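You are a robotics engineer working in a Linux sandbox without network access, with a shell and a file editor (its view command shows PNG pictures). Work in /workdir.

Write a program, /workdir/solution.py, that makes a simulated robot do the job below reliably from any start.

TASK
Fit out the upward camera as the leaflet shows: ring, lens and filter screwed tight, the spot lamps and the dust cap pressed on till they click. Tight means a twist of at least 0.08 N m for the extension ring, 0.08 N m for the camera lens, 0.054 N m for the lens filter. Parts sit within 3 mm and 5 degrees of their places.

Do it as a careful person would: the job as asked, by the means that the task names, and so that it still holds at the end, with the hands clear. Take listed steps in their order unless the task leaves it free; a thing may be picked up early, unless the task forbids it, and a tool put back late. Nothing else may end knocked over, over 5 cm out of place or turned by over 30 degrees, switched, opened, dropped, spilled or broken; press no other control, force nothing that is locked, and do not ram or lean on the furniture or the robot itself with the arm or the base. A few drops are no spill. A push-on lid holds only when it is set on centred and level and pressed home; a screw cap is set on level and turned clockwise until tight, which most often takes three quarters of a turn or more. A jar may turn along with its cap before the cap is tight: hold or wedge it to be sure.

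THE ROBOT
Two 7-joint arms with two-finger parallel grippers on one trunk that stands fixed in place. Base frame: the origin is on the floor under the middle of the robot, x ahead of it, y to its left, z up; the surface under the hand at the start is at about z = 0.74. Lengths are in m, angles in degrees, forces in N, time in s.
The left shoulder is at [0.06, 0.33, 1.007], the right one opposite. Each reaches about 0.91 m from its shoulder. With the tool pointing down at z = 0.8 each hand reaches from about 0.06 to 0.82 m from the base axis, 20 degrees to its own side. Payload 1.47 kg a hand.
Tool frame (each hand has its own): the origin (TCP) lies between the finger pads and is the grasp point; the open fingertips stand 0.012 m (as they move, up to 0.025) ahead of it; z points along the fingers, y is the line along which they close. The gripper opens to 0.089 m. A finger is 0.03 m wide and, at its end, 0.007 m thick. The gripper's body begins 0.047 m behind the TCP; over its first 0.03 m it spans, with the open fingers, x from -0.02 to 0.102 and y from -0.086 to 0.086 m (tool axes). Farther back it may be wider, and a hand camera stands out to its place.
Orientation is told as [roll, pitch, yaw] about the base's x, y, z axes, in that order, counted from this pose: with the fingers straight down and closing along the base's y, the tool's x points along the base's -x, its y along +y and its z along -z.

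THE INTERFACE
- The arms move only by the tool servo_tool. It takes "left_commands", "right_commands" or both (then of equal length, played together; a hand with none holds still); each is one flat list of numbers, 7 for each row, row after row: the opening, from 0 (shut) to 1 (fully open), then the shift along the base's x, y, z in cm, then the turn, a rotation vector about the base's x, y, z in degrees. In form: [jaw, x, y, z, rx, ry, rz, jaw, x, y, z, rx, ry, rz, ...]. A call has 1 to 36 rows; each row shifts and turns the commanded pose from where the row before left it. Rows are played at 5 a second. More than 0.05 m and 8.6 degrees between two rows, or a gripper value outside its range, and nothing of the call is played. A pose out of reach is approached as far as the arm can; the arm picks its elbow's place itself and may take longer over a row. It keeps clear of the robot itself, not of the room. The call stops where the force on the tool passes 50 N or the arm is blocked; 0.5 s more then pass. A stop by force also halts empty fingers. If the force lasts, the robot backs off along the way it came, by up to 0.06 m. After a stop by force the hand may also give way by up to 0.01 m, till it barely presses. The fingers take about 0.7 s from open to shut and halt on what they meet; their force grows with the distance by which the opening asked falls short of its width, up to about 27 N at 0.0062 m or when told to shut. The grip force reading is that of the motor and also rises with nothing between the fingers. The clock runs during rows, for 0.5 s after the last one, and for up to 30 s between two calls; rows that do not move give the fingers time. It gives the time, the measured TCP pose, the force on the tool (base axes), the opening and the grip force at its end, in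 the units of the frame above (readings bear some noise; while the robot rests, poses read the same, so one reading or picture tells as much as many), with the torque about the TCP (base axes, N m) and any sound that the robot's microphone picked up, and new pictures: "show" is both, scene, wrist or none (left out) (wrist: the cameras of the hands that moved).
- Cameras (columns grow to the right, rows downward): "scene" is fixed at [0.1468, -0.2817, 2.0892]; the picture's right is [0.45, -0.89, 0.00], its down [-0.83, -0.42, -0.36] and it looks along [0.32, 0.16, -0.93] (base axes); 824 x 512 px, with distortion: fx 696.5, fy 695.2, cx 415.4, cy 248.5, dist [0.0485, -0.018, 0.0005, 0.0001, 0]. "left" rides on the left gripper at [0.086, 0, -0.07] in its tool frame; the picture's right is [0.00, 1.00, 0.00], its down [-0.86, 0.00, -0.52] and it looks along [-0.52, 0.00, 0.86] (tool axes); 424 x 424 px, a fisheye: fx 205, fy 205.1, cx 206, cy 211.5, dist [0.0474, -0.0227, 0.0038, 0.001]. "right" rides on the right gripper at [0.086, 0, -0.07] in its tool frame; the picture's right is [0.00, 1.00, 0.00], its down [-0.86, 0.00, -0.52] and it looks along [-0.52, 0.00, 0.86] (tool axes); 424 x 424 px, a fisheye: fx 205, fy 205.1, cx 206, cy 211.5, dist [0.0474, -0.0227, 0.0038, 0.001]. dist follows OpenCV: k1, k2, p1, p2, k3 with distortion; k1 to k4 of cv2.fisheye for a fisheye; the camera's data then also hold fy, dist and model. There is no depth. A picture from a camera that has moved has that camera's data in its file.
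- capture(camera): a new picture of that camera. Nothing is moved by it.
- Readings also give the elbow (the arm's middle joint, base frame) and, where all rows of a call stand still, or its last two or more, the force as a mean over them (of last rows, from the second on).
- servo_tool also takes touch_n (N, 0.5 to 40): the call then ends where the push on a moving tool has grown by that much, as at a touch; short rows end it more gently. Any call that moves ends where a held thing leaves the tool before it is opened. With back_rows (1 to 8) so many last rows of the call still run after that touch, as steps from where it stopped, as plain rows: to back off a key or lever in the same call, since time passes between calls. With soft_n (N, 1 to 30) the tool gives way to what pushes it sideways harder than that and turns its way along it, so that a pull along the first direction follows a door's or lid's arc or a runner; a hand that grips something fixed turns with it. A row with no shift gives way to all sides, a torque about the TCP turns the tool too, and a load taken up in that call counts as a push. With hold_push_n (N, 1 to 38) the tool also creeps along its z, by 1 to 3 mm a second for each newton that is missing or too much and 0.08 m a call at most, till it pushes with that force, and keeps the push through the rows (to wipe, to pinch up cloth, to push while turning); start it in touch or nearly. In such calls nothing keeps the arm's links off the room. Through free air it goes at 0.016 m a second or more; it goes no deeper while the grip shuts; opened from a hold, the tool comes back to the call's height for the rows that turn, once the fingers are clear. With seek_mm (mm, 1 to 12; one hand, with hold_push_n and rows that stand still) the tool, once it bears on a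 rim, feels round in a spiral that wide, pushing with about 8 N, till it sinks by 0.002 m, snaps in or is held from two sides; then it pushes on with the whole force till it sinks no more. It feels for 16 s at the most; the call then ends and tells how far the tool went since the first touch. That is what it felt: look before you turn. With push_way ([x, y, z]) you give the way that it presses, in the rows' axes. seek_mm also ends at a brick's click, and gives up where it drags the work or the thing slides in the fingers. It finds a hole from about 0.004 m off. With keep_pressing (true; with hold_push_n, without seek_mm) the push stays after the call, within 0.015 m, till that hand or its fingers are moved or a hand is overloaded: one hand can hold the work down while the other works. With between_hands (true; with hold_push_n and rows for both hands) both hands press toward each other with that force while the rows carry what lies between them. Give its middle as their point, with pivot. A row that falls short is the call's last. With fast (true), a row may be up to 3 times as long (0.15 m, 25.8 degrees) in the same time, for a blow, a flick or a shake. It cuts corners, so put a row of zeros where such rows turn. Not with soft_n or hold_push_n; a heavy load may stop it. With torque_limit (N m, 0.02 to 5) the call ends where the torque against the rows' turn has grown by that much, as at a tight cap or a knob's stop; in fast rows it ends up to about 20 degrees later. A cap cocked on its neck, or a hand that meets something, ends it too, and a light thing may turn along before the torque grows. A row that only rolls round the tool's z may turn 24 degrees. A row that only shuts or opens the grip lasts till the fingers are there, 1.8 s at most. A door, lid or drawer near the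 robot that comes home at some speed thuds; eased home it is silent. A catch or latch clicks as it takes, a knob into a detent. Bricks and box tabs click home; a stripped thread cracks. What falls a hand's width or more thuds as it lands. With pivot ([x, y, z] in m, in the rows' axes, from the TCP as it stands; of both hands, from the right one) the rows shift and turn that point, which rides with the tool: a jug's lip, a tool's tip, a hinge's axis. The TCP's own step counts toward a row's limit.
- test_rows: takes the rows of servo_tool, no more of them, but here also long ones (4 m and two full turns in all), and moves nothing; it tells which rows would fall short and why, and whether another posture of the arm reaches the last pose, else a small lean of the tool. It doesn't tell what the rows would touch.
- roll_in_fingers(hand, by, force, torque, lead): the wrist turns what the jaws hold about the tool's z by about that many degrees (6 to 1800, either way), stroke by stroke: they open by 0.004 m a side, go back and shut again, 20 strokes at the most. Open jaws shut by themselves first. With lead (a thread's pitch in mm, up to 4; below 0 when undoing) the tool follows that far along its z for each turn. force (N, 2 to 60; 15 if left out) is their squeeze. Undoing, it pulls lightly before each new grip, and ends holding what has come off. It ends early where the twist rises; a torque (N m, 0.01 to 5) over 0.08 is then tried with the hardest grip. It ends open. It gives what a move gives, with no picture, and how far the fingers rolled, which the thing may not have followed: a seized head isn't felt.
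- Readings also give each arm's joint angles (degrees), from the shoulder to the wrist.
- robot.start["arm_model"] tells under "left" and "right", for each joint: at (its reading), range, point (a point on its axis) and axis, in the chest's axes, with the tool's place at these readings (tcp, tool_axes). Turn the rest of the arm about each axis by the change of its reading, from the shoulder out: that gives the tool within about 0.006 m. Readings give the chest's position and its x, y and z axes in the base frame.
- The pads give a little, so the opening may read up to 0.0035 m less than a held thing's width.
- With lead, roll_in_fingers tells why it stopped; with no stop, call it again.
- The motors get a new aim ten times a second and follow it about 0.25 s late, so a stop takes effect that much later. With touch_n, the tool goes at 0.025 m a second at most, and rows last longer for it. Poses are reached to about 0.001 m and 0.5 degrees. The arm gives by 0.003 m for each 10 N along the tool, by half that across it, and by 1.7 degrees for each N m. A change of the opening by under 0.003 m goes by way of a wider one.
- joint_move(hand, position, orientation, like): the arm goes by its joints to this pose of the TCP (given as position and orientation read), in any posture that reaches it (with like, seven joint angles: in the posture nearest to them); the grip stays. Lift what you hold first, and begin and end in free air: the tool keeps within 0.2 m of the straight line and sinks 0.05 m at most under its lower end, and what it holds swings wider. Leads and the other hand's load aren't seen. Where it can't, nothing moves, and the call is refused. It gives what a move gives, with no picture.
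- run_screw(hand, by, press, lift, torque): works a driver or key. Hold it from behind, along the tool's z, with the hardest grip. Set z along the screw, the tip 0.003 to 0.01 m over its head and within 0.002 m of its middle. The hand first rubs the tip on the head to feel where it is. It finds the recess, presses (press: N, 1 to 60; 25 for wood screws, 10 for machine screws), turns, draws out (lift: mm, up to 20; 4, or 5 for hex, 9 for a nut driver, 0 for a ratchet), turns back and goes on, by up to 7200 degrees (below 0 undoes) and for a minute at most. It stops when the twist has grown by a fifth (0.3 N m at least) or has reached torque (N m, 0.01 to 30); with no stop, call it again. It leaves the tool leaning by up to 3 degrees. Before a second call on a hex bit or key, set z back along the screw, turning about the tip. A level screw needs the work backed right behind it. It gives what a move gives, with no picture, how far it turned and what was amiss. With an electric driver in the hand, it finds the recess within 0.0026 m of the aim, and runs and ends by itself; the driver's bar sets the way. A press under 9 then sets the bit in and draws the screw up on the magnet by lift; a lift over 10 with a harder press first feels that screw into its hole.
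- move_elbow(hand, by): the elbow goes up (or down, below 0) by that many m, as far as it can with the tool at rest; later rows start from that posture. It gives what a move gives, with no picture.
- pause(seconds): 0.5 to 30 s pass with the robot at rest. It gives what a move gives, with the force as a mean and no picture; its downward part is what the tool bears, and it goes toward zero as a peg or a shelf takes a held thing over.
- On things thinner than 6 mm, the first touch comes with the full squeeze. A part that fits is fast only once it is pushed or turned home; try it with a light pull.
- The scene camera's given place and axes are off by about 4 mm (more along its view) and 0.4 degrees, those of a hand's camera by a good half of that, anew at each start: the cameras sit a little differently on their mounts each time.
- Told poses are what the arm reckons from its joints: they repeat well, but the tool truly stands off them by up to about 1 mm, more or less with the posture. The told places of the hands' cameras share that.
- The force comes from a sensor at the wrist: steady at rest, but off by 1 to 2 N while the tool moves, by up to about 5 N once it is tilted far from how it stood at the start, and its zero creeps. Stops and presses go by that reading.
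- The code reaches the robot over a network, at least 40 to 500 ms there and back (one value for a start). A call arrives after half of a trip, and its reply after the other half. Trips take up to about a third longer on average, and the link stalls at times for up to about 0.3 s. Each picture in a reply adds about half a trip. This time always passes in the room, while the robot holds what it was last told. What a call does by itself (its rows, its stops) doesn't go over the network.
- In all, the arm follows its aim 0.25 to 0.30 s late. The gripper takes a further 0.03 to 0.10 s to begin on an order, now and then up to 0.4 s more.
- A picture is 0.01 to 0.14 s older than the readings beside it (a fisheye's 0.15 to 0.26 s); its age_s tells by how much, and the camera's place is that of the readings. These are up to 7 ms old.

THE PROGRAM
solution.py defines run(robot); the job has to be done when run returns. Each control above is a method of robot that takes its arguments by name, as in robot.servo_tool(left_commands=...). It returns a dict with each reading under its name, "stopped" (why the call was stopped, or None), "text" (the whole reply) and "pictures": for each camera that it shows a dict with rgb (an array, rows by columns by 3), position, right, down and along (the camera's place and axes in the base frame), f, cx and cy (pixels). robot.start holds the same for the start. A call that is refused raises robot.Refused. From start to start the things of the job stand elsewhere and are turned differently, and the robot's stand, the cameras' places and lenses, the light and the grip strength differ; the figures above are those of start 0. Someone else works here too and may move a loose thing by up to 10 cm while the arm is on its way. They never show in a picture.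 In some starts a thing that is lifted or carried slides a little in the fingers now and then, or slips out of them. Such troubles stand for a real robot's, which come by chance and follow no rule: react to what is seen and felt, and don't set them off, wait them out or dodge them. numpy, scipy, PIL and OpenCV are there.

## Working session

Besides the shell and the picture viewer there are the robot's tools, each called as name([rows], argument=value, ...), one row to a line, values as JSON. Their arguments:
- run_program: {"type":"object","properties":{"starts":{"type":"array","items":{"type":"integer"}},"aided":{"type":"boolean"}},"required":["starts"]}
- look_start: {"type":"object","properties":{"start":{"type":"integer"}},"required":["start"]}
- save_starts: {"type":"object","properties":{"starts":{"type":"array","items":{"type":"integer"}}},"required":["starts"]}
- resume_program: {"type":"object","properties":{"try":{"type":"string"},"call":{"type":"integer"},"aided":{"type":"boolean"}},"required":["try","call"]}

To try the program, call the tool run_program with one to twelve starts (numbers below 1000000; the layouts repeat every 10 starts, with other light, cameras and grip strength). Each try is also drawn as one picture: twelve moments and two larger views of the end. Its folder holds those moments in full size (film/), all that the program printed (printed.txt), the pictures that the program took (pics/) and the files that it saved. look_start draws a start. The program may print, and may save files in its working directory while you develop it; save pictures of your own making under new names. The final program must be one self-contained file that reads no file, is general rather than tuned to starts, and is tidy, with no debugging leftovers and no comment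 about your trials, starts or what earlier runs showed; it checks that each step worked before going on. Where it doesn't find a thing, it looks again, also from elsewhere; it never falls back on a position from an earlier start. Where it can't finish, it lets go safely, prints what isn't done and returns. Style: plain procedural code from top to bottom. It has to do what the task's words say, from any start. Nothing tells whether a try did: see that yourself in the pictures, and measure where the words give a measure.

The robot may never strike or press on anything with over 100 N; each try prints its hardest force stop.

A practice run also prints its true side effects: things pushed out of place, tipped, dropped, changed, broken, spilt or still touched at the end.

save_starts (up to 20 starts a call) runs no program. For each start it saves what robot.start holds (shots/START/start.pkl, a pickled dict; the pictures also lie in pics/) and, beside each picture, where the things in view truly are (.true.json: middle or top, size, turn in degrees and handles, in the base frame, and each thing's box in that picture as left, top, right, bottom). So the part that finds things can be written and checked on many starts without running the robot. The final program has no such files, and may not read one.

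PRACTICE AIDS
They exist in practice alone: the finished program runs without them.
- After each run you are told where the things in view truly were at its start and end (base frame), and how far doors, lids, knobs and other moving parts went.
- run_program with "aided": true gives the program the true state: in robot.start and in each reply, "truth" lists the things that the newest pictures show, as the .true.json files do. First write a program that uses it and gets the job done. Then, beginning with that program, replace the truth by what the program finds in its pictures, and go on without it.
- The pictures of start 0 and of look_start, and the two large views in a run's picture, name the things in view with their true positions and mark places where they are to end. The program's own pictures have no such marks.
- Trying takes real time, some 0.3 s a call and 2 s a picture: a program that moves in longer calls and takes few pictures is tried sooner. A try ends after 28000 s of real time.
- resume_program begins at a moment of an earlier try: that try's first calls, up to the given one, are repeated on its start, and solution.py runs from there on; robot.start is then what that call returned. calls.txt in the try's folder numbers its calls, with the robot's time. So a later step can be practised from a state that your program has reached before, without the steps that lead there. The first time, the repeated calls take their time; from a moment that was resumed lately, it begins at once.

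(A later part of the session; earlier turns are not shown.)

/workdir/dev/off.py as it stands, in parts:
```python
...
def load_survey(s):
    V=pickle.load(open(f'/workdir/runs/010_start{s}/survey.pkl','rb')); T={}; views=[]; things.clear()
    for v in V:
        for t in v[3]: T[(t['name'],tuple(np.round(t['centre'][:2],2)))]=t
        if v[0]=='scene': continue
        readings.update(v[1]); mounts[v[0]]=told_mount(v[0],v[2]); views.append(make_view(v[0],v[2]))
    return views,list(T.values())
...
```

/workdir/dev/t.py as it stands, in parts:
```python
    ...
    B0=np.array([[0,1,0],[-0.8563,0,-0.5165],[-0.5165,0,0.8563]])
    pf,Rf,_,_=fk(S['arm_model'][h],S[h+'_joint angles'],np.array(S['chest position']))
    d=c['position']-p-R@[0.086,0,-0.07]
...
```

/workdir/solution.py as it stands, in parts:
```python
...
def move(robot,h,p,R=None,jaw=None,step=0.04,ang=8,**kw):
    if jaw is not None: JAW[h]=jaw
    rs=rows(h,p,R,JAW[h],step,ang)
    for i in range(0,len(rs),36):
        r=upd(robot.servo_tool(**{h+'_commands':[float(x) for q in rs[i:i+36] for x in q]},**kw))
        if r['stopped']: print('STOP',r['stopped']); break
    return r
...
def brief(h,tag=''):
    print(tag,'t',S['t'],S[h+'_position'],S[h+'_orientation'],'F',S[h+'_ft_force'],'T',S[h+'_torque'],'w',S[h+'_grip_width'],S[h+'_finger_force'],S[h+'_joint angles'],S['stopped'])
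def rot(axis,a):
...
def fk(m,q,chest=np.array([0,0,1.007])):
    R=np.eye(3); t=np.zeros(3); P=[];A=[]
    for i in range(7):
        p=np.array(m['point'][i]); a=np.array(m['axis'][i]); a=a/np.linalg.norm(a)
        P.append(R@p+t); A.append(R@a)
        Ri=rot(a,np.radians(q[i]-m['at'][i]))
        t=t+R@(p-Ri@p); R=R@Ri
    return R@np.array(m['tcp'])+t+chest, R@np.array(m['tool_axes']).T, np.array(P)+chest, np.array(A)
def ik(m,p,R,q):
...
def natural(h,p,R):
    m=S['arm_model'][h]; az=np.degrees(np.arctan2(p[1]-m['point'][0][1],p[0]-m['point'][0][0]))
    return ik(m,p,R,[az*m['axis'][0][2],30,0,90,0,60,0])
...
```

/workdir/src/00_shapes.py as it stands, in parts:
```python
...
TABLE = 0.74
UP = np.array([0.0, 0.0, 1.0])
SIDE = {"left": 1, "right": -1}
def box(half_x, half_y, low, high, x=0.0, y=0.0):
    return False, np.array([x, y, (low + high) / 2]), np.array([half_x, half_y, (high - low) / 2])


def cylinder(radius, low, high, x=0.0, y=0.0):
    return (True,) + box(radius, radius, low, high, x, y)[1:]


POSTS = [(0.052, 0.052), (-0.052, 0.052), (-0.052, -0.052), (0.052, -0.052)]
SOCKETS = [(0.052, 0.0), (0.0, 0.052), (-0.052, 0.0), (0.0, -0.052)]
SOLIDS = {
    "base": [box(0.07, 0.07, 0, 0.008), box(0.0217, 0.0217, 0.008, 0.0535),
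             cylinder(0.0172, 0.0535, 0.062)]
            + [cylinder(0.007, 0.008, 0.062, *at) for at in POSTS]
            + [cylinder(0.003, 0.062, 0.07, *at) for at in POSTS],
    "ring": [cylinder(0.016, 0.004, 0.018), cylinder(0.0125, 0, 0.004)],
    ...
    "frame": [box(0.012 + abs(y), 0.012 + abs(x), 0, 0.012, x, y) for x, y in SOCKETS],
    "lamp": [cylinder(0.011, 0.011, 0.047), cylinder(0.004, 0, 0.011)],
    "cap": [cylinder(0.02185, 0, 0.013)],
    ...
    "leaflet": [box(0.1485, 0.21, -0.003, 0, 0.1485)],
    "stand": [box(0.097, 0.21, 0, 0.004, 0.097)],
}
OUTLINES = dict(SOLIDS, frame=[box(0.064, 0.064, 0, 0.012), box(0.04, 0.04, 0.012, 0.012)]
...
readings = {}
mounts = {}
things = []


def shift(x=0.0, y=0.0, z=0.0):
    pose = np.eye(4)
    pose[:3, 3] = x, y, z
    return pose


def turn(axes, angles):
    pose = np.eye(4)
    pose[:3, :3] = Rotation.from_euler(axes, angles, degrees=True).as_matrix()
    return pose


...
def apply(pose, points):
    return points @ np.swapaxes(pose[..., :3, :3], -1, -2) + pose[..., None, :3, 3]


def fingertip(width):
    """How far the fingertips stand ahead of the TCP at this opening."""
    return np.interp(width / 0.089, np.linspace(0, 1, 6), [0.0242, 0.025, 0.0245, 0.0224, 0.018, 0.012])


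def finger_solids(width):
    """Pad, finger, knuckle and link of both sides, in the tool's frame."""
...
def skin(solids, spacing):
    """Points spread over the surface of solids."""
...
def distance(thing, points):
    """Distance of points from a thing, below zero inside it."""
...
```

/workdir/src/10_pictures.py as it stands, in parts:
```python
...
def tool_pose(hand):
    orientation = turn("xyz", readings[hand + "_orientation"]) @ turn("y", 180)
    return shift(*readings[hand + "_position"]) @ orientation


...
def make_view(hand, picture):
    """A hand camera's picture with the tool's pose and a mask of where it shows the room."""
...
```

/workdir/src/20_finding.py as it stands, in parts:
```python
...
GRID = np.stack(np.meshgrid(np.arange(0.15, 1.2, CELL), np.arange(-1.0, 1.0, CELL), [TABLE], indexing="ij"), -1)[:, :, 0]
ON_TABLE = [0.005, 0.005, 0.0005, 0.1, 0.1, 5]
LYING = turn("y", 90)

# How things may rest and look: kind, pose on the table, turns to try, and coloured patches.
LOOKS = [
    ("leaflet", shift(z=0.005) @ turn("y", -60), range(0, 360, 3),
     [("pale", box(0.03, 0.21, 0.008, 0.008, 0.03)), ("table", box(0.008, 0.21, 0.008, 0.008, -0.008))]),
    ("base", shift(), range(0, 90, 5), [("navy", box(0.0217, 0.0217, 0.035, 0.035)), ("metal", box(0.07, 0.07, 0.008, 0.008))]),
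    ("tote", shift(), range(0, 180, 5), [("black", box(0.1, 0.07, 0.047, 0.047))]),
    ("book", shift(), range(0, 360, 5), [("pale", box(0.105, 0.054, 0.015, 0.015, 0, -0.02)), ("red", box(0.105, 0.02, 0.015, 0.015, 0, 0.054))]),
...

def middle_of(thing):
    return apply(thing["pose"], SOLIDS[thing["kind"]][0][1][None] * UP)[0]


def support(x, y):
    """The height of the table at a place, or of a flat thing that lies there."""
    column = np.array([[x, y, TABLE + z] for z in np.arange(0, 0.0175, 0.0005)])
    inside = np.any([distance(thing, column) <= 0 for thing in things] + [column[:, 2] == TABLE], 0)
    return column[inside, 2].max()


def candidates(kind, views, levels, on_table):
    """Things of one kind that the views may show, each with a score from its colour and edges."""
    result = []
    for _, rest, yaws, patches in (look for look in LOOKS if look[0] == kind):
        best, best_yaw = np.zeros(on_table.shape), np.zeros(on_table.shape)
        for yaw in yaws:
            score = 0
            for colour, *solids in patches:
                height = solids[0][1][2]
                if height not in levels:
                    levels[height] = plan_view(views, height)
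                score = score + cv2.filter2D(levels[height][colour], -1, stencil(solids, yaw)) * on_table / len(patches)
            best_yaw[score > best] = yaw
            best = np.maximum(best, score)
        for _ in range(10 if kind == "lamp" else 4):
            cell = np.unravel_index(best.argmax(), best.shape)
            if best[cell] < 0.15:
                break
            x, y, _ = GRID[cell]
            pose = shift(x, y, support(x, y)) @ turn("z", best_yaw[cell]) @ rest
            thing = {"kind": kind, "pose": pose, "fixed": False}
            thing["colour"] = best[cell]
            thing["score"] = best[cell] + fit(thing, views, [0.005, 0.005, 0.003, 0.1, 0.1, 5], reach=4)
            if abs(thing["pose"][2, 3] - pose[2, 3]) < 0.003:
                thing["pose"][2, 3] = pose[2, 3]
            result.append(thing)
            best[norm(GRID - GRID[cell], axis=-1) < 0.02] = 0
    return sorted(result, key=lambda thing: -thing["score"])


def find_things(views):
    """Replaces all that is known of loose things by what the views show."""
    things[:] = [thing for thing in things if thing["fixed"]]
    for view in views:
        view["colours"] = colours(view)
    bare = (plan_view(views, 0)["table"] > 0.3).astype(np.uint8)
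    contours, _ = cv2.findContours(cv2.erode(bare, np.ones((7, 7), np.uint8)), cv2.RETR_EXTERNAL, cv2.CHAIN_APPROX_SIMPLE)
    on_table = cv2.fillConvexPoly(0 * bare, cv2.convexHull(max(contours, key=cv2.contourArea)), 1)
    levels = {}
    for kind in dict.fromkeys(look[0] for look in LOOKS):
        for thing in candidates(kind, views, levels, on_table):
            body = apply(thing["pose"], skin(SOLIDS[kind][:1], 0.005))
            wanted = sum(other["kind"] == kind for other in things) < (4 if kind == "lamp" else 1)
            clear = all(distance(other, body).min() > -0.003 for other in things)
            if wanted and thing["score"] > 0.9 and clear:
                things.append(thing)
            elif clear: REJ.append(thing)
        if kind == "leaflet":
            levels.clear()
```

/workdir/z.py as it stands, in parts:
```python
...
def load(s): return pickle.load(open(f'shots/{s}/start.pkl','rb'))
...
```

```bash
cd /workdir && cat > src/30_arm.py <<'E'
# ---------------------------------------------------------------- moving an arm

ARM_RADIUS = 0.065
HAND_SKIN = skin([box(0.03, 0.058, -0.09, -0.043), box(0.042, 0.058, -0.16, -0.09),
                  box(0.026, 0.022, -0.102, -0.06, 0.088), box(0.03, 0.015, -0.13, -0.09, 0.06),
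                  box(0.017, 0.02, -0.124, -0.078, -0.045)], 0.009)


def aim(heading, lean):
    """The tool pointing down, its camera toward the heading and its fingers leaning that way."""
    return turn("xyz", [180, -lean, heading])


def forward(hand, angles):
    """Tool poses, joint points and joint axes for rows of joint angles."""
    model = readings["arm_model"][hand]
    link = np.tile(shift(*readings["chest position"]), (len(angles), 1, 1))
    points, axes = [], []
    for angle, point, axis in zip((angles - model["at"]).T, np.array(model["point"]), model["axis"]):
        points.append(apply(link, point[None])[:, 0])
        axes.append(link[:, :3, :3] @ axis)
        joint = np.tile(np.eye(4), (len(angles), 1, 1))
        joint[:, :3, :3] = Rotation.from_rotvec(np.outer(angle, axis / norm(axis)), degrees=True).as_matrix()
        joint[:, :3, 3] = point - joint[:, :3, :3] @ point
        link = link @ joint
    tool = shift(*model["tcp"])
    tool[:3, :3] = np.transpose(model["tool_axes"])
    return link @ tool, np.stack(points, 1), np.stack(axes, 1)


def bearing(hand, places):
    """The direction of places as seen from a shoulder."""
    offset = np.asarray(places)[..., :2] - readings["arm_model"][hand]["point"][0][:2]
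    return np.degrees(np.arctan2(offset[..., 1], offset[..., 0]))


def postures(hand, poses):
    """Joint angles with the elbow up for tool poses, and how awkward they are (inf: out of reach)."""
    model = readings["arm_model"][hand]
    low, high = np.transpose(model["range"])
    angles = np.tile([0.0, 30, 0, 90, 0, 60, 0], (len(poses), 1))
    angles[:, 0] = bearing(hand, poses[:, :3, 3]) * model["axis"][0][2]
    for count in range(40):
        tool, points, axes = forward(hand, angles)
        spin = Rotation.from_matrix(poses[:, :3, :3] @ np.swapaxes(tool[:, :3, :3], 1, 2)).as_rotvec()
        miss = np.hstack([poses[:, :3, 3] - tool[:, :3, 3], 0.3 * spin])
        slopes = np.concatenate([np.cross(axes, tool[:, None, :3, 3] - points), 0.3 * axes], 2)
        eager = slopes * np.array([1, 1, 0.02, 1, 0.5, 1, 1] if count > 7 else [0] * 6 + [1])[:, None]
        step = np.degrees(eager @ np.linalg.solve(np.swapaxes(slopes, 1, 2) @ eager + 1e-4 * np.eye(6), miss[..., None]))[..., 0]
        angles += step * 25 / np.maximum(np.abs(step).max(1, keepdims=True), 25)
        angles[:, 3] = np.maximum(angles[:, 3], 40)
    angles[:, 6] = (angles[:, 6] + 180) % 360 - 180
    reached = (norm(miss, axis=1) < 3e-4) & ((angles > low + 6) & (angles < high - 6)).all(1) & (np.abs(angles[:, 4]) < 115)
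    awkward = (np.maximum(60 - angles[:, 3], 0) / 20) ** 2 + ((angles[:, [2, 4, 6]] / [40, 100, 170]) ** 2).sum(1)
    return angles, np.where(reached, awkward, np.inf)


def room_at(points, most):
    """How far points are from the nearest thing, counted up to most."""
    room = np.full(points.shape[:-1], most)
    for thing in things:
        corners = apply(thing["pose"], skin(SOLIDS[thing["kind"]], 0.02))
        near = ((points > corners.min(0) - most) & (points < corners.max(0) + most)).all(-1)
        room[near] = np.minimum(room[near], distance(thing, points[near]))
    return room


def clearance(hand, angles, points):
    """For each posture, the room that is left round the arm and round points on the tool."""
    tool, joints, axes = forward(hand, angles)
    ends = [(joints[:, 0], joints[:, 3]), (joints[:, 3], joints[:, 4]), (joints[:, 4], joints[:, 6])]
    ends += [(joints[:, i] - 0.05 * axes[:, i], joints[:, i] + 0.05 * axes[:, i]) for i in (3, 5)]
    arm = np.concatenate([np.linspace(one, other, 8, axis=1) for one, other in ends], 1)
    points = apply(tool, points)
    room = np.minimum(room_at(points, 0.03).min(1), room_at(arm, 0.1).min(1) - ARM_RADIUS)
    lowest = np.minimum(points[..., 2].min(1), arm[..., 2].min(1) - ARM_RADIUS)
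    return np.where(lowest > TABLE + 0.0005, room, -1)


def hand_skin(width):
    return np.vstack([HAND_SKIN, skin(finger_solids(width), 0.005)])


def rate(hand, poses, width):
    """How awkward and cramped tool poses are (inf: they cannot be taken)."""
    angles, cost = postures(hand, poses.reshape(-1, 4, 4))
    reached = np.isfinite(cost)
    if reached.any():
        room = clearance(hand, angles[reached], hand_skin(width))
        cost[reached] += np.where(room > 0.002, 0.02 / np.maximum(room, 0.002), np.inf)
    return cost.reshape(poses.shape[:-2])


def note(reply):
    readings.update(reply)
    return reply


def servo(robot, hand, goal=None, width=None, pace=0.02, rest=0, **options):
    """Moves the tool straight to a pose; with width, the fingers go to that opening."""
    if width is not None:
        jaws[hand] = min(width / 0.089, 1)
    here = tool_pose(hand)
    goal = here if goal is None else goal
    step = goal[:3, 3] - here[:3, 3]
    spin = Rotation.from_matrix(goal[:3, :3] @ here[:3, :3].T).as_rotvec(degrees=True)
    count = min(int(max(norm(step) / pace, norm(spin) / 8.5)) + 1, 36 - rest)
    rows = [jaws[hand], *(100 * step / count), *(spin / count)] * count + [jaws[hand], 0, 0, 0, 0, 0, 0] * rest
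    return note(robot.servo_tool(**{hand + "_commands": [float(value) for value in rows]}, **options))


def glide(robot, hand, goal, **options):
    """A straight move through free air, which must not be stopped."""
    reply = servo(robot, hand, goal, **options)
    if reply["stopped"]:
        raise RuntimeError(f"the {hand} hand was stopped: {reply['stopped']}")


def travel(robot, hand, goal, load=None):
    """Goes to a pose by the joints, raising the arm on the way as far as is needed to stay clear."""
    first = np.array(readings[hand + "_joint angles"])
    last = postures(hand, goal[None])[0][0]
    points = hand_skin(readings[hand + "_grip_width"])
    if load:
        points = np.vstack([points, apply(load["hold"], skin(SOLIDS[load["kind"]], 0.005))])
    raise_arm = np.array([0, -1, 0, 0, 0, -0.5, 0])
    lifts = sorted(((a, b) for a in (0, 8, 16, 28, 45) for b in (0, 8, 16, 28, 45)), key=sum)
    for before, after in lifts:
        stops = [first + before * raise_arm] * (before > 0) + [last + after * raise_arm] * (after > 0) + [last]
        path = np.vstack([np.linspace(one, other, int(np.abs(other - one).max() / 2) + 4)
                          for one, other in zip([first] + stops, stops)])
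        tools, room = forward(hand, path)[0], clearance(hand, path, points)
        room = np.minimum(room, apply(tools, points)[..., 2].min(1) - TABLE)
        needed = np.min([0.7 * room[end] - 0.001 + 0.1 * norm(tools[:, :3, 3] - tools[end, :3, 3], axis=1) for end in (0, -1)], 0)
        if (room >= np.minimum(needed, 0.025)).all():
            break
    else:
        raise RuntimeError(f"no clear way for the {hand} arm")
    for angles, pose in zip(stops, [*forward(hand, np.array(stops))[0][:-1], goal]):
        orientation = Rotation.from_matrix((pose @ turn("y", 180))[:3, :3]).as_euler("xyz", degrees=True)
        reply = note(robot.joint_move(hand=hand, position=pose[:3, 3].tolist(), orientation=orientation.tolist(), like=angles.tolist()))
        if reply["stopped"]:
            raise RuntimeError(f"the {hand} arm was stopped: {reply['stopped']}")


def park(robot, hand):
    """Takes a hand to its own side, high up and out of the other arm's way."""
    pose = shift(0.2, 0.6 * SIDE[hand], TABLE + 0.36) @ aim(60 * SIDE[hand], 0)
    if norm(tool_pose(hand)[:3, 3] - pose[:3, 3]) > 0.02:
        travel(robot, hand, pose)


def make_way(robot, hand):
    park(robot, "left" if hand == "right" else "right")


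E
cat > src/40_survey.py <<'E'
# ---------------------------------------------------------------- looking over the table

def look(robot, hand):
    note(robot.pause(seconds=0.5))
    return make_view(hand, robot.capture(camera=hand)["pictures"][hand])


def look_from(robot, hand, poses):
    """Takes a view from each of the tool poses."""
    make_way(robot, hand)
    servo(robot, hand, width=0.089)
    views = []
    for pose in poses:
        travel(robot, hand, pose)
        views.append(look(robot, hand))
    return views


def sweep(robot, height, xs, ys):
    """Views straight down from a grid of places, each by the hand on that side."""
    views = []
    for hand in SIDE:
        places = [(x, y) for row, y in enumerate(sorted(ys, key=abs)) for x in xs[::(-1) ** row] if (y >= 0) == (hand == "left")]
        poses = [shift(x, y, TABLE + height) @ aim(bearing(hand, (x, y)), 31) @ shift(*-mounts[hand][:3, 3]) for x, y in places]
        poses = [pose for pose in poses if rate(hand, pose[None], 0.089)[0] < 2.5]
        if poses:
            views += look_from(robot, hand, poses)
    return views


def known(kind, fixed=None):
    return [thing for thing in things if thing["kind"] == kind and fixed in (None, thing["fixed"])]


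def calibrate(robot, hand, slack):
    """Finds where the camera sits on a hand, from views of the base that differ as much as can be."""
    base = known("base")[0]
    place = base["pose"][:3, 3] + 0.04 * UP
    poses = np.array([shift(*place) @ aim(bearing(hand, place) + heading, lean) @ shift(*-apply(mounts[hand], np.array([[0, -0.02, span]]))[0])
                      for span in (0.18, 0.24, 0.32) for lean in (0, 20, 40, 60) for heading in range(-100, 101, 25)])
    cost = rate(hand, poses, 0.089) + 40 * norm(poses[:, :3, 3] - place, axis=1)
    chosen, novelty = [], np.full(len(poses), 1.5)
    while len(chosen) < 6 and np.isfinite(cost).any():
        best = np.argmin(cost - 6 * novelty)
        chosen.append(best)
        cost[best] = np.inf
        novelty = np.minimum(novelty, norm(poses[:, :3, :3] - poses[best, :3, :3], axis=(1, 2)))
    views = look_from(robot, hand, poses[sorted(chosen, key=lambda index: index % 9)])
    if views and fit(base, views, slack, reach=8, free_mount=True) < 0.5:
        raise RuntimeError("the base is not where it seemed to be")
    return views


def find_base(robot):
    """Looks from above all that may stand on the table, then closely at the base with each hand."""
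    for xs, ys in (((0.48, 0.68), (0.42, 0.14, -0.14, -0.42)), ((0.42, 0.58, 0.74), (0.56, 0.28, 0, -0.28, -0.56))):
        things[:] = [{"kind": "unseen", "pose": shift(z=TABLE), "fixed": False}]
        find_things(sweep(robot, 0.44, xs, ys))
        if known("base") and known("leaflet"):
            break
    if not known("base"):
        raise RuntimeError("the camera's base was not found")
    base = known("base")[0]
    near, far = sorted(SIDE, key=lambda hand: -SIDE[hand] * base["pose"][1, 3])
    calibrate(robot, near, [0.005, 0.005, 0.001, 0.1, 0.1, 3])
    calibrate(robot, far, [0.001, 0.001, 0.001, 0.1, 0.1, 0.2])
    base["fixed"] = True


def survey(robot, round_number=0):
    """Finds the loose things afresh; each round looks from other places."""
    y = known("base")[0]["pose"][1, 3]
    xs, ys = [((0.45, 0.6, 0.75), (-0.33, -0.11, 0.11, 0.33)),
              ((0.4, 0.53, 0.66, 0.8), (-0.6, -0.4, -0.2, 0, 0.2, 0.4, 0.6))][round_number % 2]
    find_things(sweep(robot, 0.31, xs, y + np.array(ys)))


def wake(robot):
    """Takes in the start's readings and lifts both hands above whatever stands on the table."""
    note(robot.start)
    for hand in SIDE:
        picture = robot.start["pictures"][hand]
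        camera = shift(*picture["position"])
        camera[:3, :3] = Rotation.from_matrix(np.transpose([picture[axis] for axis in ("right", "down", "along")])).as_matrix()
        mounts[hand] = inv(tool_pose(hand)) @ camera
        servo(robot, hand, shift(z=TABLE + 0.38 - tool_pose(hand)[2, 3]) @ tool_pose(hand), 0.089)


E
python3 - <<'E'
s=open('/workdir/src/00_shapes.py').read()
s=s.replace('''    "stand": [box(0.097, 0.21, 0, 0.004, 0.097)],
''','''    "stand": [box(0.092, 0.213, 0, 0.03, 0.11)],
    "unseen": [box(0.45, 1.0, 0, 0.27, 0.75)],
''').replace("things = []\n","jaws = {}\nthings = []\n")
open('/workdir/src/00_shapes.py','w').write(s)
s=open('/workdir/src/20_finding.py').read()
s=s.replace('''                things.append(thing)
            elif clear: REJ.append(thing)
        if kind == "leaflet":
            levels.clear()
''','''                things.append(thing)
                if kind == "leaflet":
                    things.append(dict(thing, kind="stand", pose=thing["pose"] @ inv(LEANING)))
                    levels.clear()
''').replace('''("leaflet", shift(z=0.005) @ turn("y", -60),''','''("leaflet", LEANING,''').replace('''LYING = turn("y", 90)
''','''LYING = turn("y", 90)
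LEANING = shift(z=0.005) @ turn("y", -60)
''')
open('/workdir/src/20_finding.py','w').write(s)
E
cat > dev/log.py <<'E'

# ---- development logging
import pickle, time, copy, traceback
np.set_printoptions(precision=4,suppress=True,linewidth=170)
LOG=[]; VIEWS=[]
def _th(): return [dict(t) for t in things]
def look(robot, hand):
    note(robot.pause(seconds=0.5))
    r=robot.capture(camera=hand); v=make_view(hand, r["pictures"][hand]); v['id']=len(VIEWS)
    p=dict(r['pictures'][hand]); p['rgb']=cv2.imencode('.png',p['rgb'])[1]
    VIEWS.append((hand,{k:x for k,x in readings.items() if k not in('pictures','text','truth')},p,r.get('truth')))
    return v
_fit=fit; _find=find_things; QUIET=[0]
def fit(thing,views,*a,**k):
    if QUIET[0]: return _fit(thing,views,*a,**k)
    e=dict(what='fit',thing=dict(thing),others=[dict(t) for t in things if t is not thing],views=[v['id'] for v in views],mounts=dict(mounts),a=a,k=k); p0=thing['pose']
    q=_fit(thing,views,*a,**k); e['q']=q; e['pose']=thing['pose']; LOG.append(e)
    print('  fit#%d t%.0f %s %s q%.2f d'%(len(LOG)-1,readings['t'],views[0]['hand'][0],thing['kind'],q),np.round((thing['pose']-p0)[:3,3]*1000,1),np.round(Rotation.from_matrix((thing['pose']@inv(p0))[:3,:3]).as_rotvec(degrees=True),1))
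    return q
def find_things(views,*a):
    LOG.append(dict(what='find',things=_th(),views=[v['id'] for v in views],mounts=dict(mounts))); QUIET[0]=1
    try: r=_find(views,*a)
    finally: QUIET[0]=0
    print('  find#%d t%.0f n%d'%(len(LOG)-1,readings['t'],len(views)),' '.join('%s%s(%.3f,%.3f)%.1f'%(t['kind'],'~' if t['pose'][2,2]<.3 else '',*middle_of(t)[:2],t.get('score',0)) for t in things if not t['fixed'] and t['kind'] not in('stand',)))
    return r
_run=run
def run(robot):
    t0=time.process_time()
    try: _run(robot)
    except Exception: print(traceback.format_exc())
    pickle.dump((LOG,VIEWS),open('log.pkl','wb')); print('END t',readings['t'],'cpu %.0f'%(time.process_time()-t0))
E
cat > dev/r1.py <<'E'
def run(robot):
    wake(robot); find_base(robot); survey(robot)
    for h in SIDE: park(robot,h); print(h,mounts[h][:3,3])
E
cat src/*.py dev/r1.py dev/log.py > solution.py; python3 -c "import solution"
```

```text
(no output)
```

run_program(starts=[1], aided=true)

```text
start 1: the program ran to its end; ended at 184 s after 104 calls; force stops 0; side effects: none; picture: runs/011_start1/film.png
truly, at the start (base frame, m): lamp frame middle [0.705, 0.318, 0.746], turned 9.0 degrees; extension ring middle [0.711, -0.209, 0.749], turned 107.0 degrees; camera lens middle [0.635, -0.242, 0.764], turned 127.0 degrees; lens filter middle [0.566, 0.009, 0.747], turned 143.0 degrees; spot lamp middle [0.693, -0.105, 0.763], turned -86.0 degrees; spot lamp middle [0.713, 0.13, 0.763], turned -51.0 degrees; spot lamp middle [0.68, 0.191, 0.763], turned 77.0 degrees; spot lamp middle [0.561, 0.112, 0.763], turned 54.0 degrees; dust cap middle [0.726, -0.39, 0.746], turned -1.0 degrees; leaflet middle [0.416, -0.018, 0.873], turned 88.0 degrees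; lamp holder middle [0.57, 0.25, 0.748], turned 90.0 degrees; black antistatic tote middle [0.39, -0.42, 0.767], turned 87.0 degrees; price list book middle [0.39, 0.43, 0.748], turned 94.0 degrees
truly, at the end (base frame, m): lamp frame middle [0.705, 0.318, 0.746], turned 9.0 degrees; extension ring middle [0.711, -0.209, 0.749], turned 107.0 degrees; camera lens middle [0.635, -0.242, 0.764], turned 127.0 degrees; lens filter middle [0.566, 0.009, 0.747], turned 143.0 degrees; spot lamp middle [0.693, -0.105, 0.763], turned -86.0 degrees; spot lamp middle [0.713, 0.13, 0.763], turned -51.0 degrees; spot lamp middle [0.68, 0.191, 0.763], turned 77.0 degrees; spot lamp middle [0.561, 0.112, 0.763], turned 54.0 degrees; dust cap middle [0.726, -0.39, 0.746], turned -1.0 degrees; black antistatic tote middle [0.39, -0.42, 0.767], turned 87.0 degrees; price list book middle [0.39, 0.43, 0.748], turned 94.0 degrees
  find#0 t41 n8 leaflet(0.512,-0.021)1.1 base(0.709,0.011)1.2 tote(0.388,-0.418)1.4 book(0.391,0.428)1.6 holder(0.570,0.247)1.6 frame(0.704,0.315)1.4 cap(0.726,-0.387)1.6 filter(0.567,0.009)1.5 ring(0.710,-0.207)1.6 lens(0.635,-0.240)1.4 lamp(0.561,0.111)1.5 lamp(0.679,0.190)1.5 lamp(0.712,0.128)1.5 lamp(0.693,-0.103)1.5
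  fit#1 t88 l base q0.81 d [ 0.2 -1.3 -1.5] [ 0. -0.  0.]
  fit#2 t117 r base q0.86 d [0.7 0.6 1.6] [ 0.1 -0.  -0. ]
  find#3 t158 n9 leaflet(0.511,-0.022)1.3 book(0.390,0.429)1.6 holder(0.570,0.249)1.9 frame(0.705,0.317)1.6 cap(0.727,-0.390)1.8 filter(0.566,0.009)1.7 ring(0.711,-0.209)1.5 lens(0.635,-0.242)1.6 lamp(0.680,0.191)1.7 lamp(0.712,0.131)1.6 lamp(0.693,-0.105)1.5 lamp(0.561,0.114)1.5
left [ 0.0863 -0.0029 -0.0729]
right [ 0.0865  0.0012 -0.0724]
END t 183.8 cpu 48
```

```bash
cd /workdir && cat > src/50_planning.py <<'E'
# ---------------------------------------------------------------- choosing how to hold a part

# For each part, in the leaflet's order: width in the grip, least height of the fingertips over its
# foot, height of its foot over the base's when home, and how much higher it first enters its seat.
PARTS = {
    "ring": {"width": 0.032, "low": 0.007, "home": 0.058, "entry": 0.004},
    "lens": {"width": 0.036, "low": 0.022, "home": 0.072, "entry": 0.004},
    "filter": {"width": 0.0355, "low": 0.0055, "home": 0.117, "entry": 0.003},
    "frame": {"width": 0.024, "low": 0.002, "home": 0.062, "entry": 0.009},
    "lamp": {"width": 0.022, "low": 0.024, "home": 0.063, "entry": 0.011},
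    "cap": {"width": 0.0437, "low": 0.0025, "home": 0.126, "entry": 0.006},
}
SCREWED = ("ring", "lens", "filter")
GAP = 0.011
STROKE = 90
HOVER = 0.05


def is_lying(thing):
    return abs(thing["pose"][2, 2]) < 0.5


def grip(part, lean):
    """The tool's pose in a part's frame when it holds the part at a lean."""
    sizes = PARTS[part["kind"]]
    sine, cosine = np.sin(np.radians(lean)), np.cos(np.radians(lean))
    ahead, aside, low = np.clip(0.03 * sine, -0.009, 0.009) * cosine, 0, sizes["low"]
    if part["kind"] == "frame":
        ahead, aside = -0.012, 0.052
    if is_lying(part):
        ahead, low = np.sign(lean) * (sizes["width"] / 2 - 0.002 - 0.015 * abs(cosine)), min(low, 0.014)
    return [shift(ahead, y, low + 0.015 * abs(sine)) @ aim(0, lean) @ shift(z=-fingertip(sizes["width"])) for y in {aside, -aside}]


def best_turn(hand, kind, poses, hold, heights, stroke=0):
    """Of all turns of some poses that leave a part looking the same, the one that suits a hand best.

    The hand must be free at each of the heights over it, and through a clockwise stroke from it.
    """
    step = 90 if kind == "frame" else 15
    turned = np.array([[pose @ turn("z", angle) for angle in range(0, 360, step)] for pose in poses])
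    tools = np.array([shift(z=height) for height in heights])[:, None, None] @ turned @ hold
    cost = rate(hand, tools, PARTS[kind]["width"] + GAP).max(0)
    cost[np.abs(tools[0, ..., 2, 1]) > 0.1] = np.inf
    cost = np.max([np.roll(cost, count, 1) for count in range(stroke // step + 1)], 0)
    return cost.min(), turned.reshape(-1, 4, 4)[cost.argmin()]


def plan(part, seats, stroke=0):
    """The best hand, grip and turns for taking a part to one of some seats; None if there is no way."""
    kind, best = part["kind"], None
    leans = (45, 55, 65, -45, -55, 80, 90, 100, -80, -90, -100) if is_lying(part) else (0, 10, 20, 30, 40)
    heights = np.linspace(0, 0.09, 7) if kind == "frame" else (0, 0.02, HOVER)
    for lean in leans:
        for hold in grip(part, lean):
            for hand in SIDE:
                cost, source = best_turn(hand, kind, [part["pose"]], hold, (0, 0.02, HOVER))
                cost += abs(lean) / 10
                if cost < (best["cost"] if best else np.inf):
                    more, seat = best_turn(hand, kind, seats, hold, heights, stroke)
                    if cost + more < (best["cost"] if best else np.inf):
                        best = {"cost": cost + more, "part": part, "hand": hand, "grip": hold, "source": source, "lean": lean,
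                                "seat": seat, "hover": heights[-1]}
    return best


def free_seats(kind):
    """The poses in which a part of this kind is still missing on the camera."""
    if kind == "lamp":
        frame = known("frame", fixed=True)[0]["pose"]
        seats = [frame @ shift(x, y, PARTS["lamp"]["home"] - PARTS["frame"]["home"]) for x, y in SOCKETS]
    else:
        seats = [known("base")[0]["pose"] @ shift(z=PARTS[kind]["home"])]
    return [seat for seat in seats if all(norm(seat[:3, 3] - part["pose"][:3, 3]) > 0.02 for part in known(kind, fixed=True))]


E
cat > dev/t3.py <<'E'
exec(open('dev/off.py').read())
N={'leaflet':'leaflet','tote':'black antistatic tote','book':'price list book','holder':'lamp holder','frame':'lamp frame','cap':'dust cap','filter':'lens filter','ring':'extension ring','lens':'camera lens','lamp':'spot lamp'}
for s in sys.argv[1:]:
    views,T=load_survey(s); readings['arm_model']=pickle.load(open('shots/0/start.pkl','rb'))['arm_model']
    try: things[:]=pickle.load(open(f'v/things{s}.pkl','rb'))
    except Exception: find_things(views); pickle.dump(things,open(f'v/things{s}.pkl','wb'))
    known('base')[0]['fixed']=True; out=[]; t0=time.time()
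    for kind in PARTS:
        while free_seats(kind):
            P=[p for p in (plan(t,free_seats(kind),STROKE*(kind in SCREWED)) for t in known(kind,False)) if p]
            if not P: out.append(kind+' NONE'); break
            p=min(P,key=lambda p:p['cost']); hd=lambda T:np.degrees(np.arctan2(-(T@p['grip'])[0,1]*-1,-(T@p['grip'])[1,1]))
            out.append('%s %s %d c%.1f %d>%d'%(kind,p['hand'][0],p['lean'],p['cost'],hd(p['source']),hd(p['seat']))); p['part'].update(pose=p['seat'],fixed=True)
    print(s,'%.0fs'%(time.time()-t0),'; '.join(out))
E
(python3 dev/t3.py 20 21 22 23 24 > v/o1.txt 2>&1 & python3 dev/t3.py 25 26 27 28 29 > v/o2.txt 2>&1; wait); cat v/o1.txt v/o2.txt
```

```text
20 22s ring r 10 c7.9 30>75; lens l 0 c4.7 0>15; filter r 0 c6.7 60>75; frame l 30 c11.0 -19>0; lamp l 0 c5.1 -14>-14; lamp r 0 c5.2 15>15; lamp r 0 c5.2 0>75; lamp r 40 c10.4 30>105; cap l 0 c5.6 -29>-29
Traceback (most recent call last):
  File "/workdir/dev/t3.py", line 9, in <module>
    while free_seats(kind):
          ~~~~~~~~~~^^^^^^
  File "/workdir/src/50_planning.py", line 70, in free_seats
    frame = known("frame", fixed=True)[0]["pose"]
            ~~~~~~~~~~~~~~~~~~~~~~~~~~^^^
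IndexError: list index out of range
Traceback (most recent call last):
  File "/workdir/dev/t3.py", line 9, in <module>
    while free_seats(kind):
          ~~~~~~~~~~^^^^^^
  File "/workdir/src/50_planning.py", line 70, in free_seats
    frame = known("frame", fixed=True)[0]["pose"]
            ~~~~~~~~~~~~~~~~~~~~~~~~~~^^^
IndexError: list index out of range
```

```bash
cd /workdir && cat > dev/t4.py <<'E'
exec(open('dev/off.py').read())
B=shift(0.6,0,TABLE); things[:]=[dict(kind='base',pose=B)]+[dict(kind=k,pose=B@shift(z=PARTS[k]['home'])) for k in SCREWED]
for w in (0.024,0.031,0.035):
  for ahead in (-0.008,-0.012,-0.016):
    o=[]
    for lean in (20,30,35,40,45,50):
        hold=shift(ahead,0.052,0.002+0.015*np.sin(np.radians(lean)))@aim(0,lean)@shift(z=-0.025)
        T=np.array([B@shift(z=0.062+z)@hold for z in np.linspace(0,.09,7)])
        fr=distance(dict(kind='frame',pose=np.eye(4)),apply(hold,skin(finger_solids(0.05),.003))).min()
        o.append('%d: %.1f/%.1f/%.1f'%(lean,1000*room_at(apply(T,HAND_SKIN),.03).min(),1000*room_at(apply(T,skin(finger_solids(w),.005)),.03).min(),fr*1000))
    print(w,ahead,o)
E
python3 dev/t4.py
```

```text
0.024 -0.008 ['20: 5.7/-0.6/13.0', '30: 10.8/7.2/11.5', '35: 14.4/10.1/10.4', '40: 17.1/10.4/9.3', '45: 21.0/10.9/8.1', '50: 25.3/11.4/6.8']
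0.024 -0.012 ['20: 7.8/3.2/9.6', '30: 13.4/10.9/8.0', '35: 16.1/11.4/7.1', '40: 19.9/11.9/6.4', '45: 24.3/12.5/5.2', '50: 29.0/13.2/4.2']
0.024 -0.016 ['20: 8.5/7.1/6.0', '30: 14.9/12.5/4.5', '35: 18.6/13.2/4.0', '40: 23.1/13.9/3.3', '45: 27.9/14.6/2.4', '50: 30.0/14.8/1.7']
0.031 -0.008 ['20: 5.7/-1.2/13.0', '30: 10.8/6.0/11.5', '35: 14.4/6.7/10.4', '40: 17.1/7.2/9.3', '45: 21.0/7.7/8.1', '50: 25.3/8.2/6.8']
0.031 -0.012 ['20: 7.8/2.7/9.6', '30: 13.4/7.7/8.0', '35: 16.1/8.3/7.1', '40: 19.9/8.9/6.4', '45: 24.3/9.6/5.2', '50: 29.0/10.3/4.2']
0.031 -0.016 ['20: 8.5/6.6/6.0', '30: 14.9/9.6/4.5', '35: 18.6/10.3/4.0', '40: 23.1/11.0/3.3', '45: 27.9/11.8/2.4', '50: 30.0/12.2/1.7']
0.035 -0.008 ['20: 5.7/-1.3/13.0', '30: 10.8/4.4/11.5', '35: 14.4/4.9/10.4', '40: 17.1/5.4/9.3', '45: 21.0/5.9/8.1', '50: 25.3/6.5/6.8']
0.035 -0.012 ['20: 7.8/2.4/9.6', '30: 13.4/5.9/8.0', '35: 16.1/6.5/7.1', '40: 19.9/7.2/6.4', '45: 24.3/7.9/5.2', '50: 29.0/8.7/4.2']
0.035 -0.016 ['20: 8.5/5.2/6.0', '30: 14.9/7.9/4.5', '35: 18.6/8.7/4.0', '40: 23.1/9.5/3.3', '45: 27.9/10.1/2.4', '50: 30.0/10.3/1.7']
```

```bash
cd /workdir && python3 - <<'E'
s=open('/workdir/src/20_finding.py').read()
old=s[s.index("            x, y, _ = GRID[cell]"):s.index("            result.append(thing)")]
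new='''            x, y, _ = GRID[cell]
            under = support(x, y)
            thing = {"kind": kind, "pose": shift(x, y, under) @ turn("z", best_yaw[cell]) @ rest, "fixed": False}
            thing["colour"] = best[cell]
            thing["score"] = best[cell] + fit(thing, views, [0.005, 0.005, 0.003, 0.1, 0.1, 5], reach=4)
            floors = rest[2, 3] + np.array([TABLE, under, max(TABLE, under - PIN * (kind == "lamp"))])
            thing["pose"][2, 3] = floors[np.abs(floors - thing["pose"][2, 3]).argmin()]
'''
s=s.replace(old,new)
s=s.replace('''    things[:] = [thing for thing in things if thing["fixed"]]
''','''    earlier = things[:]
    things[:] = [thing for thing in things if thing["fixed"]]
''')
s=s.replace('''                if kind == "leaflet":
                    things.append(dict(thing, kind="stand", pose=thing["pose"] @ inv(LEANING)))
                    levels.clear()
''','''        if kind in ("leaflet", "tote", "book", "holder") and not known(kind):
            things.extend(thing for thing in earlier if thing["kind"] == kind)
        if kind == "leaflet":
            things.extend([dict(thing, kind="stand", pose=thing["pose"] @ inv(LEANING)) for thing in known(kind)])
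            levels.clear()
''')
s=s.replace('''    for kind in dict.fromkeys(look[0] for look in LOOKS):
        for thing in candidates(kind, views, levels, on_table):''','''    for kind in dict.fromkeys(look[0] for look in LOOKS):
        wanted = len(SOCKETS) if kind == "lamp" else 1
        for thing in candidates(kind, views, levels, on_table) if len(known(kind)) < wanted else []:''')
s=s.replace('''            wanted = sum(other["kind"] == kind for other in things) < (4 if kind == "lamp" else 1)
''','').replace("if wanted and thing","if len(known(kind)) < wanted and thing")
k='''def known(kind, fixed=None):
    return [thing for thing in things if thing["kind"] == kind and fixed in (None, thing["fixed"])]


'''
s=s.replace("def middle_of",k+"def middle_of")
open('/workdir/src/20_finding.py','w').write(s)
s=open('/workdir/src/40_survey.py').read().replace(k,''); open('/workdir/src/40_survey.py','w').write(s)
s=open('/workdir/src/00_shapes.py').read().replace("POSTS = [","PIN = 0.011\nPOSTS = [",1).replace("cylinder(0.011, 0.011, 0.047), cylinder(0.004, 0, 0.011)","cylinder(0.011, PIN, 0.047), cylinder(0.004, 0, PIN)"); open('/workdir/src/00_shapes.py','w').write(s)
E
rm v/things*.pkl; (python3 dev/t3.py 20 21 22 23 24 > v/o1.txt 2>&1 & python3 dev/t3.py 25 26 27 28 29 > v/o2.txt 2>&1; wait); cat v/o1.txt v/o2.txt
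```

```text
20 26s ring r 10 c7.9 30>75; lens l 0 c4.7 0>15; filter l 0 c6.7 -59>15; frame l 30 c11.0 -19>0; lamp l 0 c5.1 -14>-14; lamp r 0 c5.2 15>15; lamp r 0 c5.2 0>75; lamp r 40 c10.4 30>105; cap l 0 c5.6 -29>-29
21 24s ring r 10 c8.0 15>74; lens r 20 c6.8 15>74; filter r 20 c9.0 90>74; frame l 30 c10.4 9>0; lamp l 0 c5.1 -14>-15; lamp r 10 c6.4 45>74; lamp l 10 c6.4 -29>-75; lamp r 20 c7.6 45>14; cap r 10 c6.9 0>29
22 22s ring l 0 c7.0 -14>15; lens l 0 c4.7 0>15; filter l 0 c6.7 -14>15; frame r 30 c10.4 1>0; lamp r 0 c5.1 0>15; lamp r 0 c5.3 60>75; lamp l 10 c6.3 -14>-14; lamp l 30 c9.5 -29>-89; cap l 10 c6.7 -14>-29
23 39s ring r 0 c7.0 -14>44; lens r 0 c4.7 30>44; filter r 0 c6.7 0>44; frame r 30 c10.3 -7>0; lamp r 0 c5.1 -29>0; lamp r 10 c6.1 -29>0; lamp r -45 c15.5 8>-60; lamp r -45 c16.0 17>59; cap r 0 c5.6 30>0
24 25s ring l 0 c7.0 0>15; lens l 0 c4.7 0>15; filter l 0 c6.7 0>15; frame l 30 c10.8 -11>0; lamp r 0 c5.2 15>15; lamp l 0 c5.2 15>-14; lamp l 10 c6.3 -14>-74; lamp l 10 c6.4 -29>-89; cap l 0 c5.8 -89>-29
25 40s ring l 0 c7.0 -14>15; lens l 0 c4.7 -14>15; filter l 0 c6.7 -14>15; frame l 30 c11.0 -4>0; lamp r 0 c5.2 0>15; lamp r 20 c7.2 30>0; lamp r -45 c13.1 3>-179; lamp NONE; cap l 0 c5.6 -29>-29
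26 25s ring l 0 c7.0 0>15; lens l 0 c4.7 0>15; filter l 0 c6.7 -14>15; frame l 30 c10.9 -27>0; lamp l 0 c5.1 -14>-14; lamp r 0 c5.2 0>15; lamp r 10 c6.2 30>75; lamp NONE; cap r 0 c5.9 75>30
27 30s ring l 0 c7.0 -14>15; lens l 0 c4.7 -14>15; filter l 10 c7.4 -29>15; frame r 30 c10.5 1>90; lamp l 0 c5.1 -14>-14; lamp r 0 c5.2 0>15; lamp r 0 c5.2 15>75; lamp r 0 c5.2 15>75; cap r 0 c5.6 45>30
28 31s ring l 0 c7.0 15>14; lens l 0 c4.7 -14>14; filter l 10 c7.4 -14>14; frame r 30 c10.4 16>0; lamp l 0 c5.1 -44>-15; lamp l 0 c5.1 -44>-15; lamp r 0 c5.2 15>74; lamp l 0 c5.2 -44>-75; cap l 0 c5.6 -14>-30
29 24s ring l 0 c7.0 0>14; lens l 0 c4.7 -29>14; filter l 0 c7.4 -44>14; frame l 30 c10.9 4>0; lamp r 0 c5.1 15>14; lamp r 0 c5.1 0>14; lamp r 0 c5.5 -14>74; lamp NONE; cap l 0 c5.6 -14>-30
```

```bash
cd /workdir && cat > src/60_steps.py <<'E'
# ---------------------------------------------------------------- handling a part

def held_pose(job):
    return tool_pose(job["hand"]) @ job["part"]["hold"]


def rise(robot, hand, height, **options):
    return servo(robot, hand, shift(z=height) @ tool_pose(hand), **options)


def check_grip(job):
    kind = job["part"]["kind"]
    if not -0.0045 < readings[job["hand"] + "_grip_width"] - PARTS[kind]["width"] < 0.002:
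        raise RuntimeError(f"the {kind} is not held as it should be")


def pick_up(robot, job):
    """Grips a part, checking on the way down that it is still there, and lifts it."""
    part, hand = job["part"], job["hand"]
    part["pose"] = job["source"]
    make_way(robot, hand)
    servo(robot, hand, width=PARTS[part["kind"]]["width"] + GAP)
    travel(robot, hand, shift(z=HOVER) @ part["pose"] @ job["grip"])
    for height in (0.03, 0):
        if fit(part, [look(robot, hand)], ON_TABLE) < 0.55:
            raise RuntimeError(f"the {part['kind']} is not where it was seen")
        glide(robot, hand, shift(z=height) @ part["pose"] @ job["grip"], pace=0.005, touch_n=6)
    print('  err',(tool_pose(hand)-part["pose"] @ job["grip"])[:3,3]*1000)
    glide(robot, hand, part["pose"] @ job["grip"])
    glide(robot, hand, None, width=0)
    print('  err',(tool_pose(hand)-part["pose"] @ job["grip"])[:3,3]*1000,readings[hand+'_grip_width'],readings[hand+'_ft_force'])
    check_grip(job)
    part["hold"] = inv(job["grip"])
    things[:] = [thing for thing in things if thing is not part]
    glide(robot, hand, shift(z=HOVER) @ tool_pose(hand), pace=0.01)
    check_grip(job)


def line_up(robot, job, height):
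    """Measures the seat and the held part in one picture and brings the part to a height over the seat."""
    part, hand = job["part"], job["hand"]
    check_grip(job)
    view = look(robot, hand)
    part["pose"] = held_pose(job)
    pads = view["tool"] @ shift(z=0.015)
    if fit(part, [view], [0.001, 0.0003, 0.001, 0.1, 1.5, 0.2], pads) < 0.45:
        raise RuntimeError(f"the {part['kind']} has shifted too far in the fingers")
    part["hold"] = inv(view["tool"]) @ part["pose"]
    host = (known("frame", fixed=True) or known("base"))[0]
    before = host["pose"]
    things.append(part)
    agreement = fit(host, [view], [0.001, 0.001, 0.0007, 0.05, 0.05, 0.4], reach=4)
    things.pop()
    change, host["pose"] = host["pose"] @ inv(before), before
    if agreement > 0.5:
        job["seat"] = change @ job["seat"]
        for thing in things:
            if thing["fixed"]:
                thing["pose"] = change @ thing["pose"]
    for _ in range(2):
        glide(robot, hand, shift(z=height) @ job["seat"] @ inv(part["hold"]), pace=0.005, touch_n=6)


def height_over_seat(job):
    return held_pose(job)[2, 3] - job["seat"][2, 3]


def touch_down(robot, job):
    """Lowers the held part till it bears on something; gives how far above its seat that is."""
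    r=rise(robot, job["hand"], -height_over_seat(job) - 0.003, pace=0.001, touch_n=3)
    print('  touch',(held_pose(job)-job['seat'])[:3,3]*1000,readings[job['hand']+'_ft_force'],r['stopped'], 'heard' in r['text'])
    return height_over_seat(job)


def twist_on(job):
    """The torque about the seat's axis with which the part resists being screwed on."""
    hand = job["hand"]
    arm = tool_pose(hand)[:3, 3] - job["seat"][:3, 3]
    return readings[hand + "_torque"][2] + np.cross(arm, readings[hand + "_ft_force"])[2]


def screw_tight(robot, job):
    """Turns the part clockwise, stroke by stroke, till it comes up hard against its shoulder."""
    hand, kind = job["hand"], job["part"]["kind"]
    first, axis = tool_pose(hand), shift(*held_pose(job)[:3, 3])
    turned = 0
    while turned < 1400:
        slack = twist_on(job)
        goal = axis @ shift(z=-0.0008 * (turned + STROKE) / 360) @ turn("z", -STROKE) @ inv(axis) @ first
        pivot = (axis - tool_pose(hand))[:3, 3]
        reply = servo(robot, hand, goal, pivot=pivot.tolist(), torque_limit=0.25)
        turned += Rotation.from_matrix((first @ inv(tool_pose(hand)))[:3, :3]).as_rotvec(degrees=True)[2]
        print('  stroke',round(turned),'%.3f %.3f'%(slack,twist_on(job)),readings[hand+'_ft_force'],reply['stopped'])
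        if reply["stopped"] and twist_on(job) - slack > 0.18:
            return
        glide(robot, hand, None, width=PARTS[kind]["width"] + GAP)
        glide(robot, hand, shift(z=-0.0008 * turned / 360) @ first, pivot=(axis - tool_pose(hand))[:3, 3].tolist())
        glide(robot, hand, None, width=0)
        check_grip(job)
    raise RuntimeError(f"the {kind} does not come tight")


def press_home(robot, job):
    hand = job["hand"]
    for _ in range(12):
        reply = rise(robot, hand, -0.0015, pace=0.001)
        print('  press',(held_pose(job)-job['seat'])[:3,3]*1000,readings[hand+'_ft_force'],[l for l in reply['text'].split('\n') if 'heard' in l])
        if "heard" in reply["text"]:
            return
        if readings[hand + "_ft_force"][2] > 25:
            break
    raise RuntimeError(f"the {job['part']['kind']} did not click")


def let_go(robot, job):
    part, hand = job["part"], job["hand"]
    glide(robot, hand, None, width=PARTS[part["kind"]]["width"] + GAP)
    part["pose"] = job["seat"]
    things.append(part)
    rise(robot, hand, job["hover"], pace=0.01)


def mount(robot, job):
    part, hand, kind = job["part"], job["hand"], job["part"]["kind"]
    pick_up(robot, job)
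    travel(robot, hand, shift(z=job["hover"]) @ job["seat"] @ job["grip"], part)
    line_up(robot, job, PARTS[kind]["entry"] + 0.008)
    line_up(robot, job, PARTS[kind]["entry"] + 0.003)
    touch_down(robot, job)
    if kind in SCREWED:
        screw_tight(robot, job)
    elif kind != "frame":
        press_home(robot, job)
    part["fixed"] = True
    let_go(robot, job)
    fit(dict(part), [look(robot, hand)], [0.001, 0.001, 0.002, 1, 1, 1]) if 0 else fit(part, [look(robot, hand)], [0.001, 0.001, 0.002, 1, 1, 1])
    part["pose"] = job["seat"]


def run(robot):
    wake(robot)
    find_base(robot)
    survey(robot)
    for kind in PARTS:
        troubles = 0
        while free_seats(kind):
            jobs = [plan(part, free_seats(kind), STROKE * (kind in SCREWED)) for part in known(kind, fixed=False)]
            job = min(filter(None, jobs), key=lambda job: job["cost"])
            print(kind, job['hand'], job['lean'], readings['t'])
            try:
                mount(robot, job)
            except RuntimeError as trouble:
                print(trouble)
                troubles += 1
                if troubles > 1 or 'not where' not in str(trouble): return
                survey(robot)
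    for hand in SIDE:
        park(robot, hand)
E
python3 - <<'E'
s=open('/workdir/src/30_arm.py').read()
s=s.replace('''    step = goal[:3, 3] - here[:3, 3]
''','''    point = here[:3, 3] + options.get("pivot", 0)
    step = apply(goal @ inv(here), point[None])[0] - point
''')
open('/workdir/src/30_arm.py','w').write(s)
E
cat src/*.py dev/log.py > solution.py; python3 -c "import solution"
```

```text
(no output)
```

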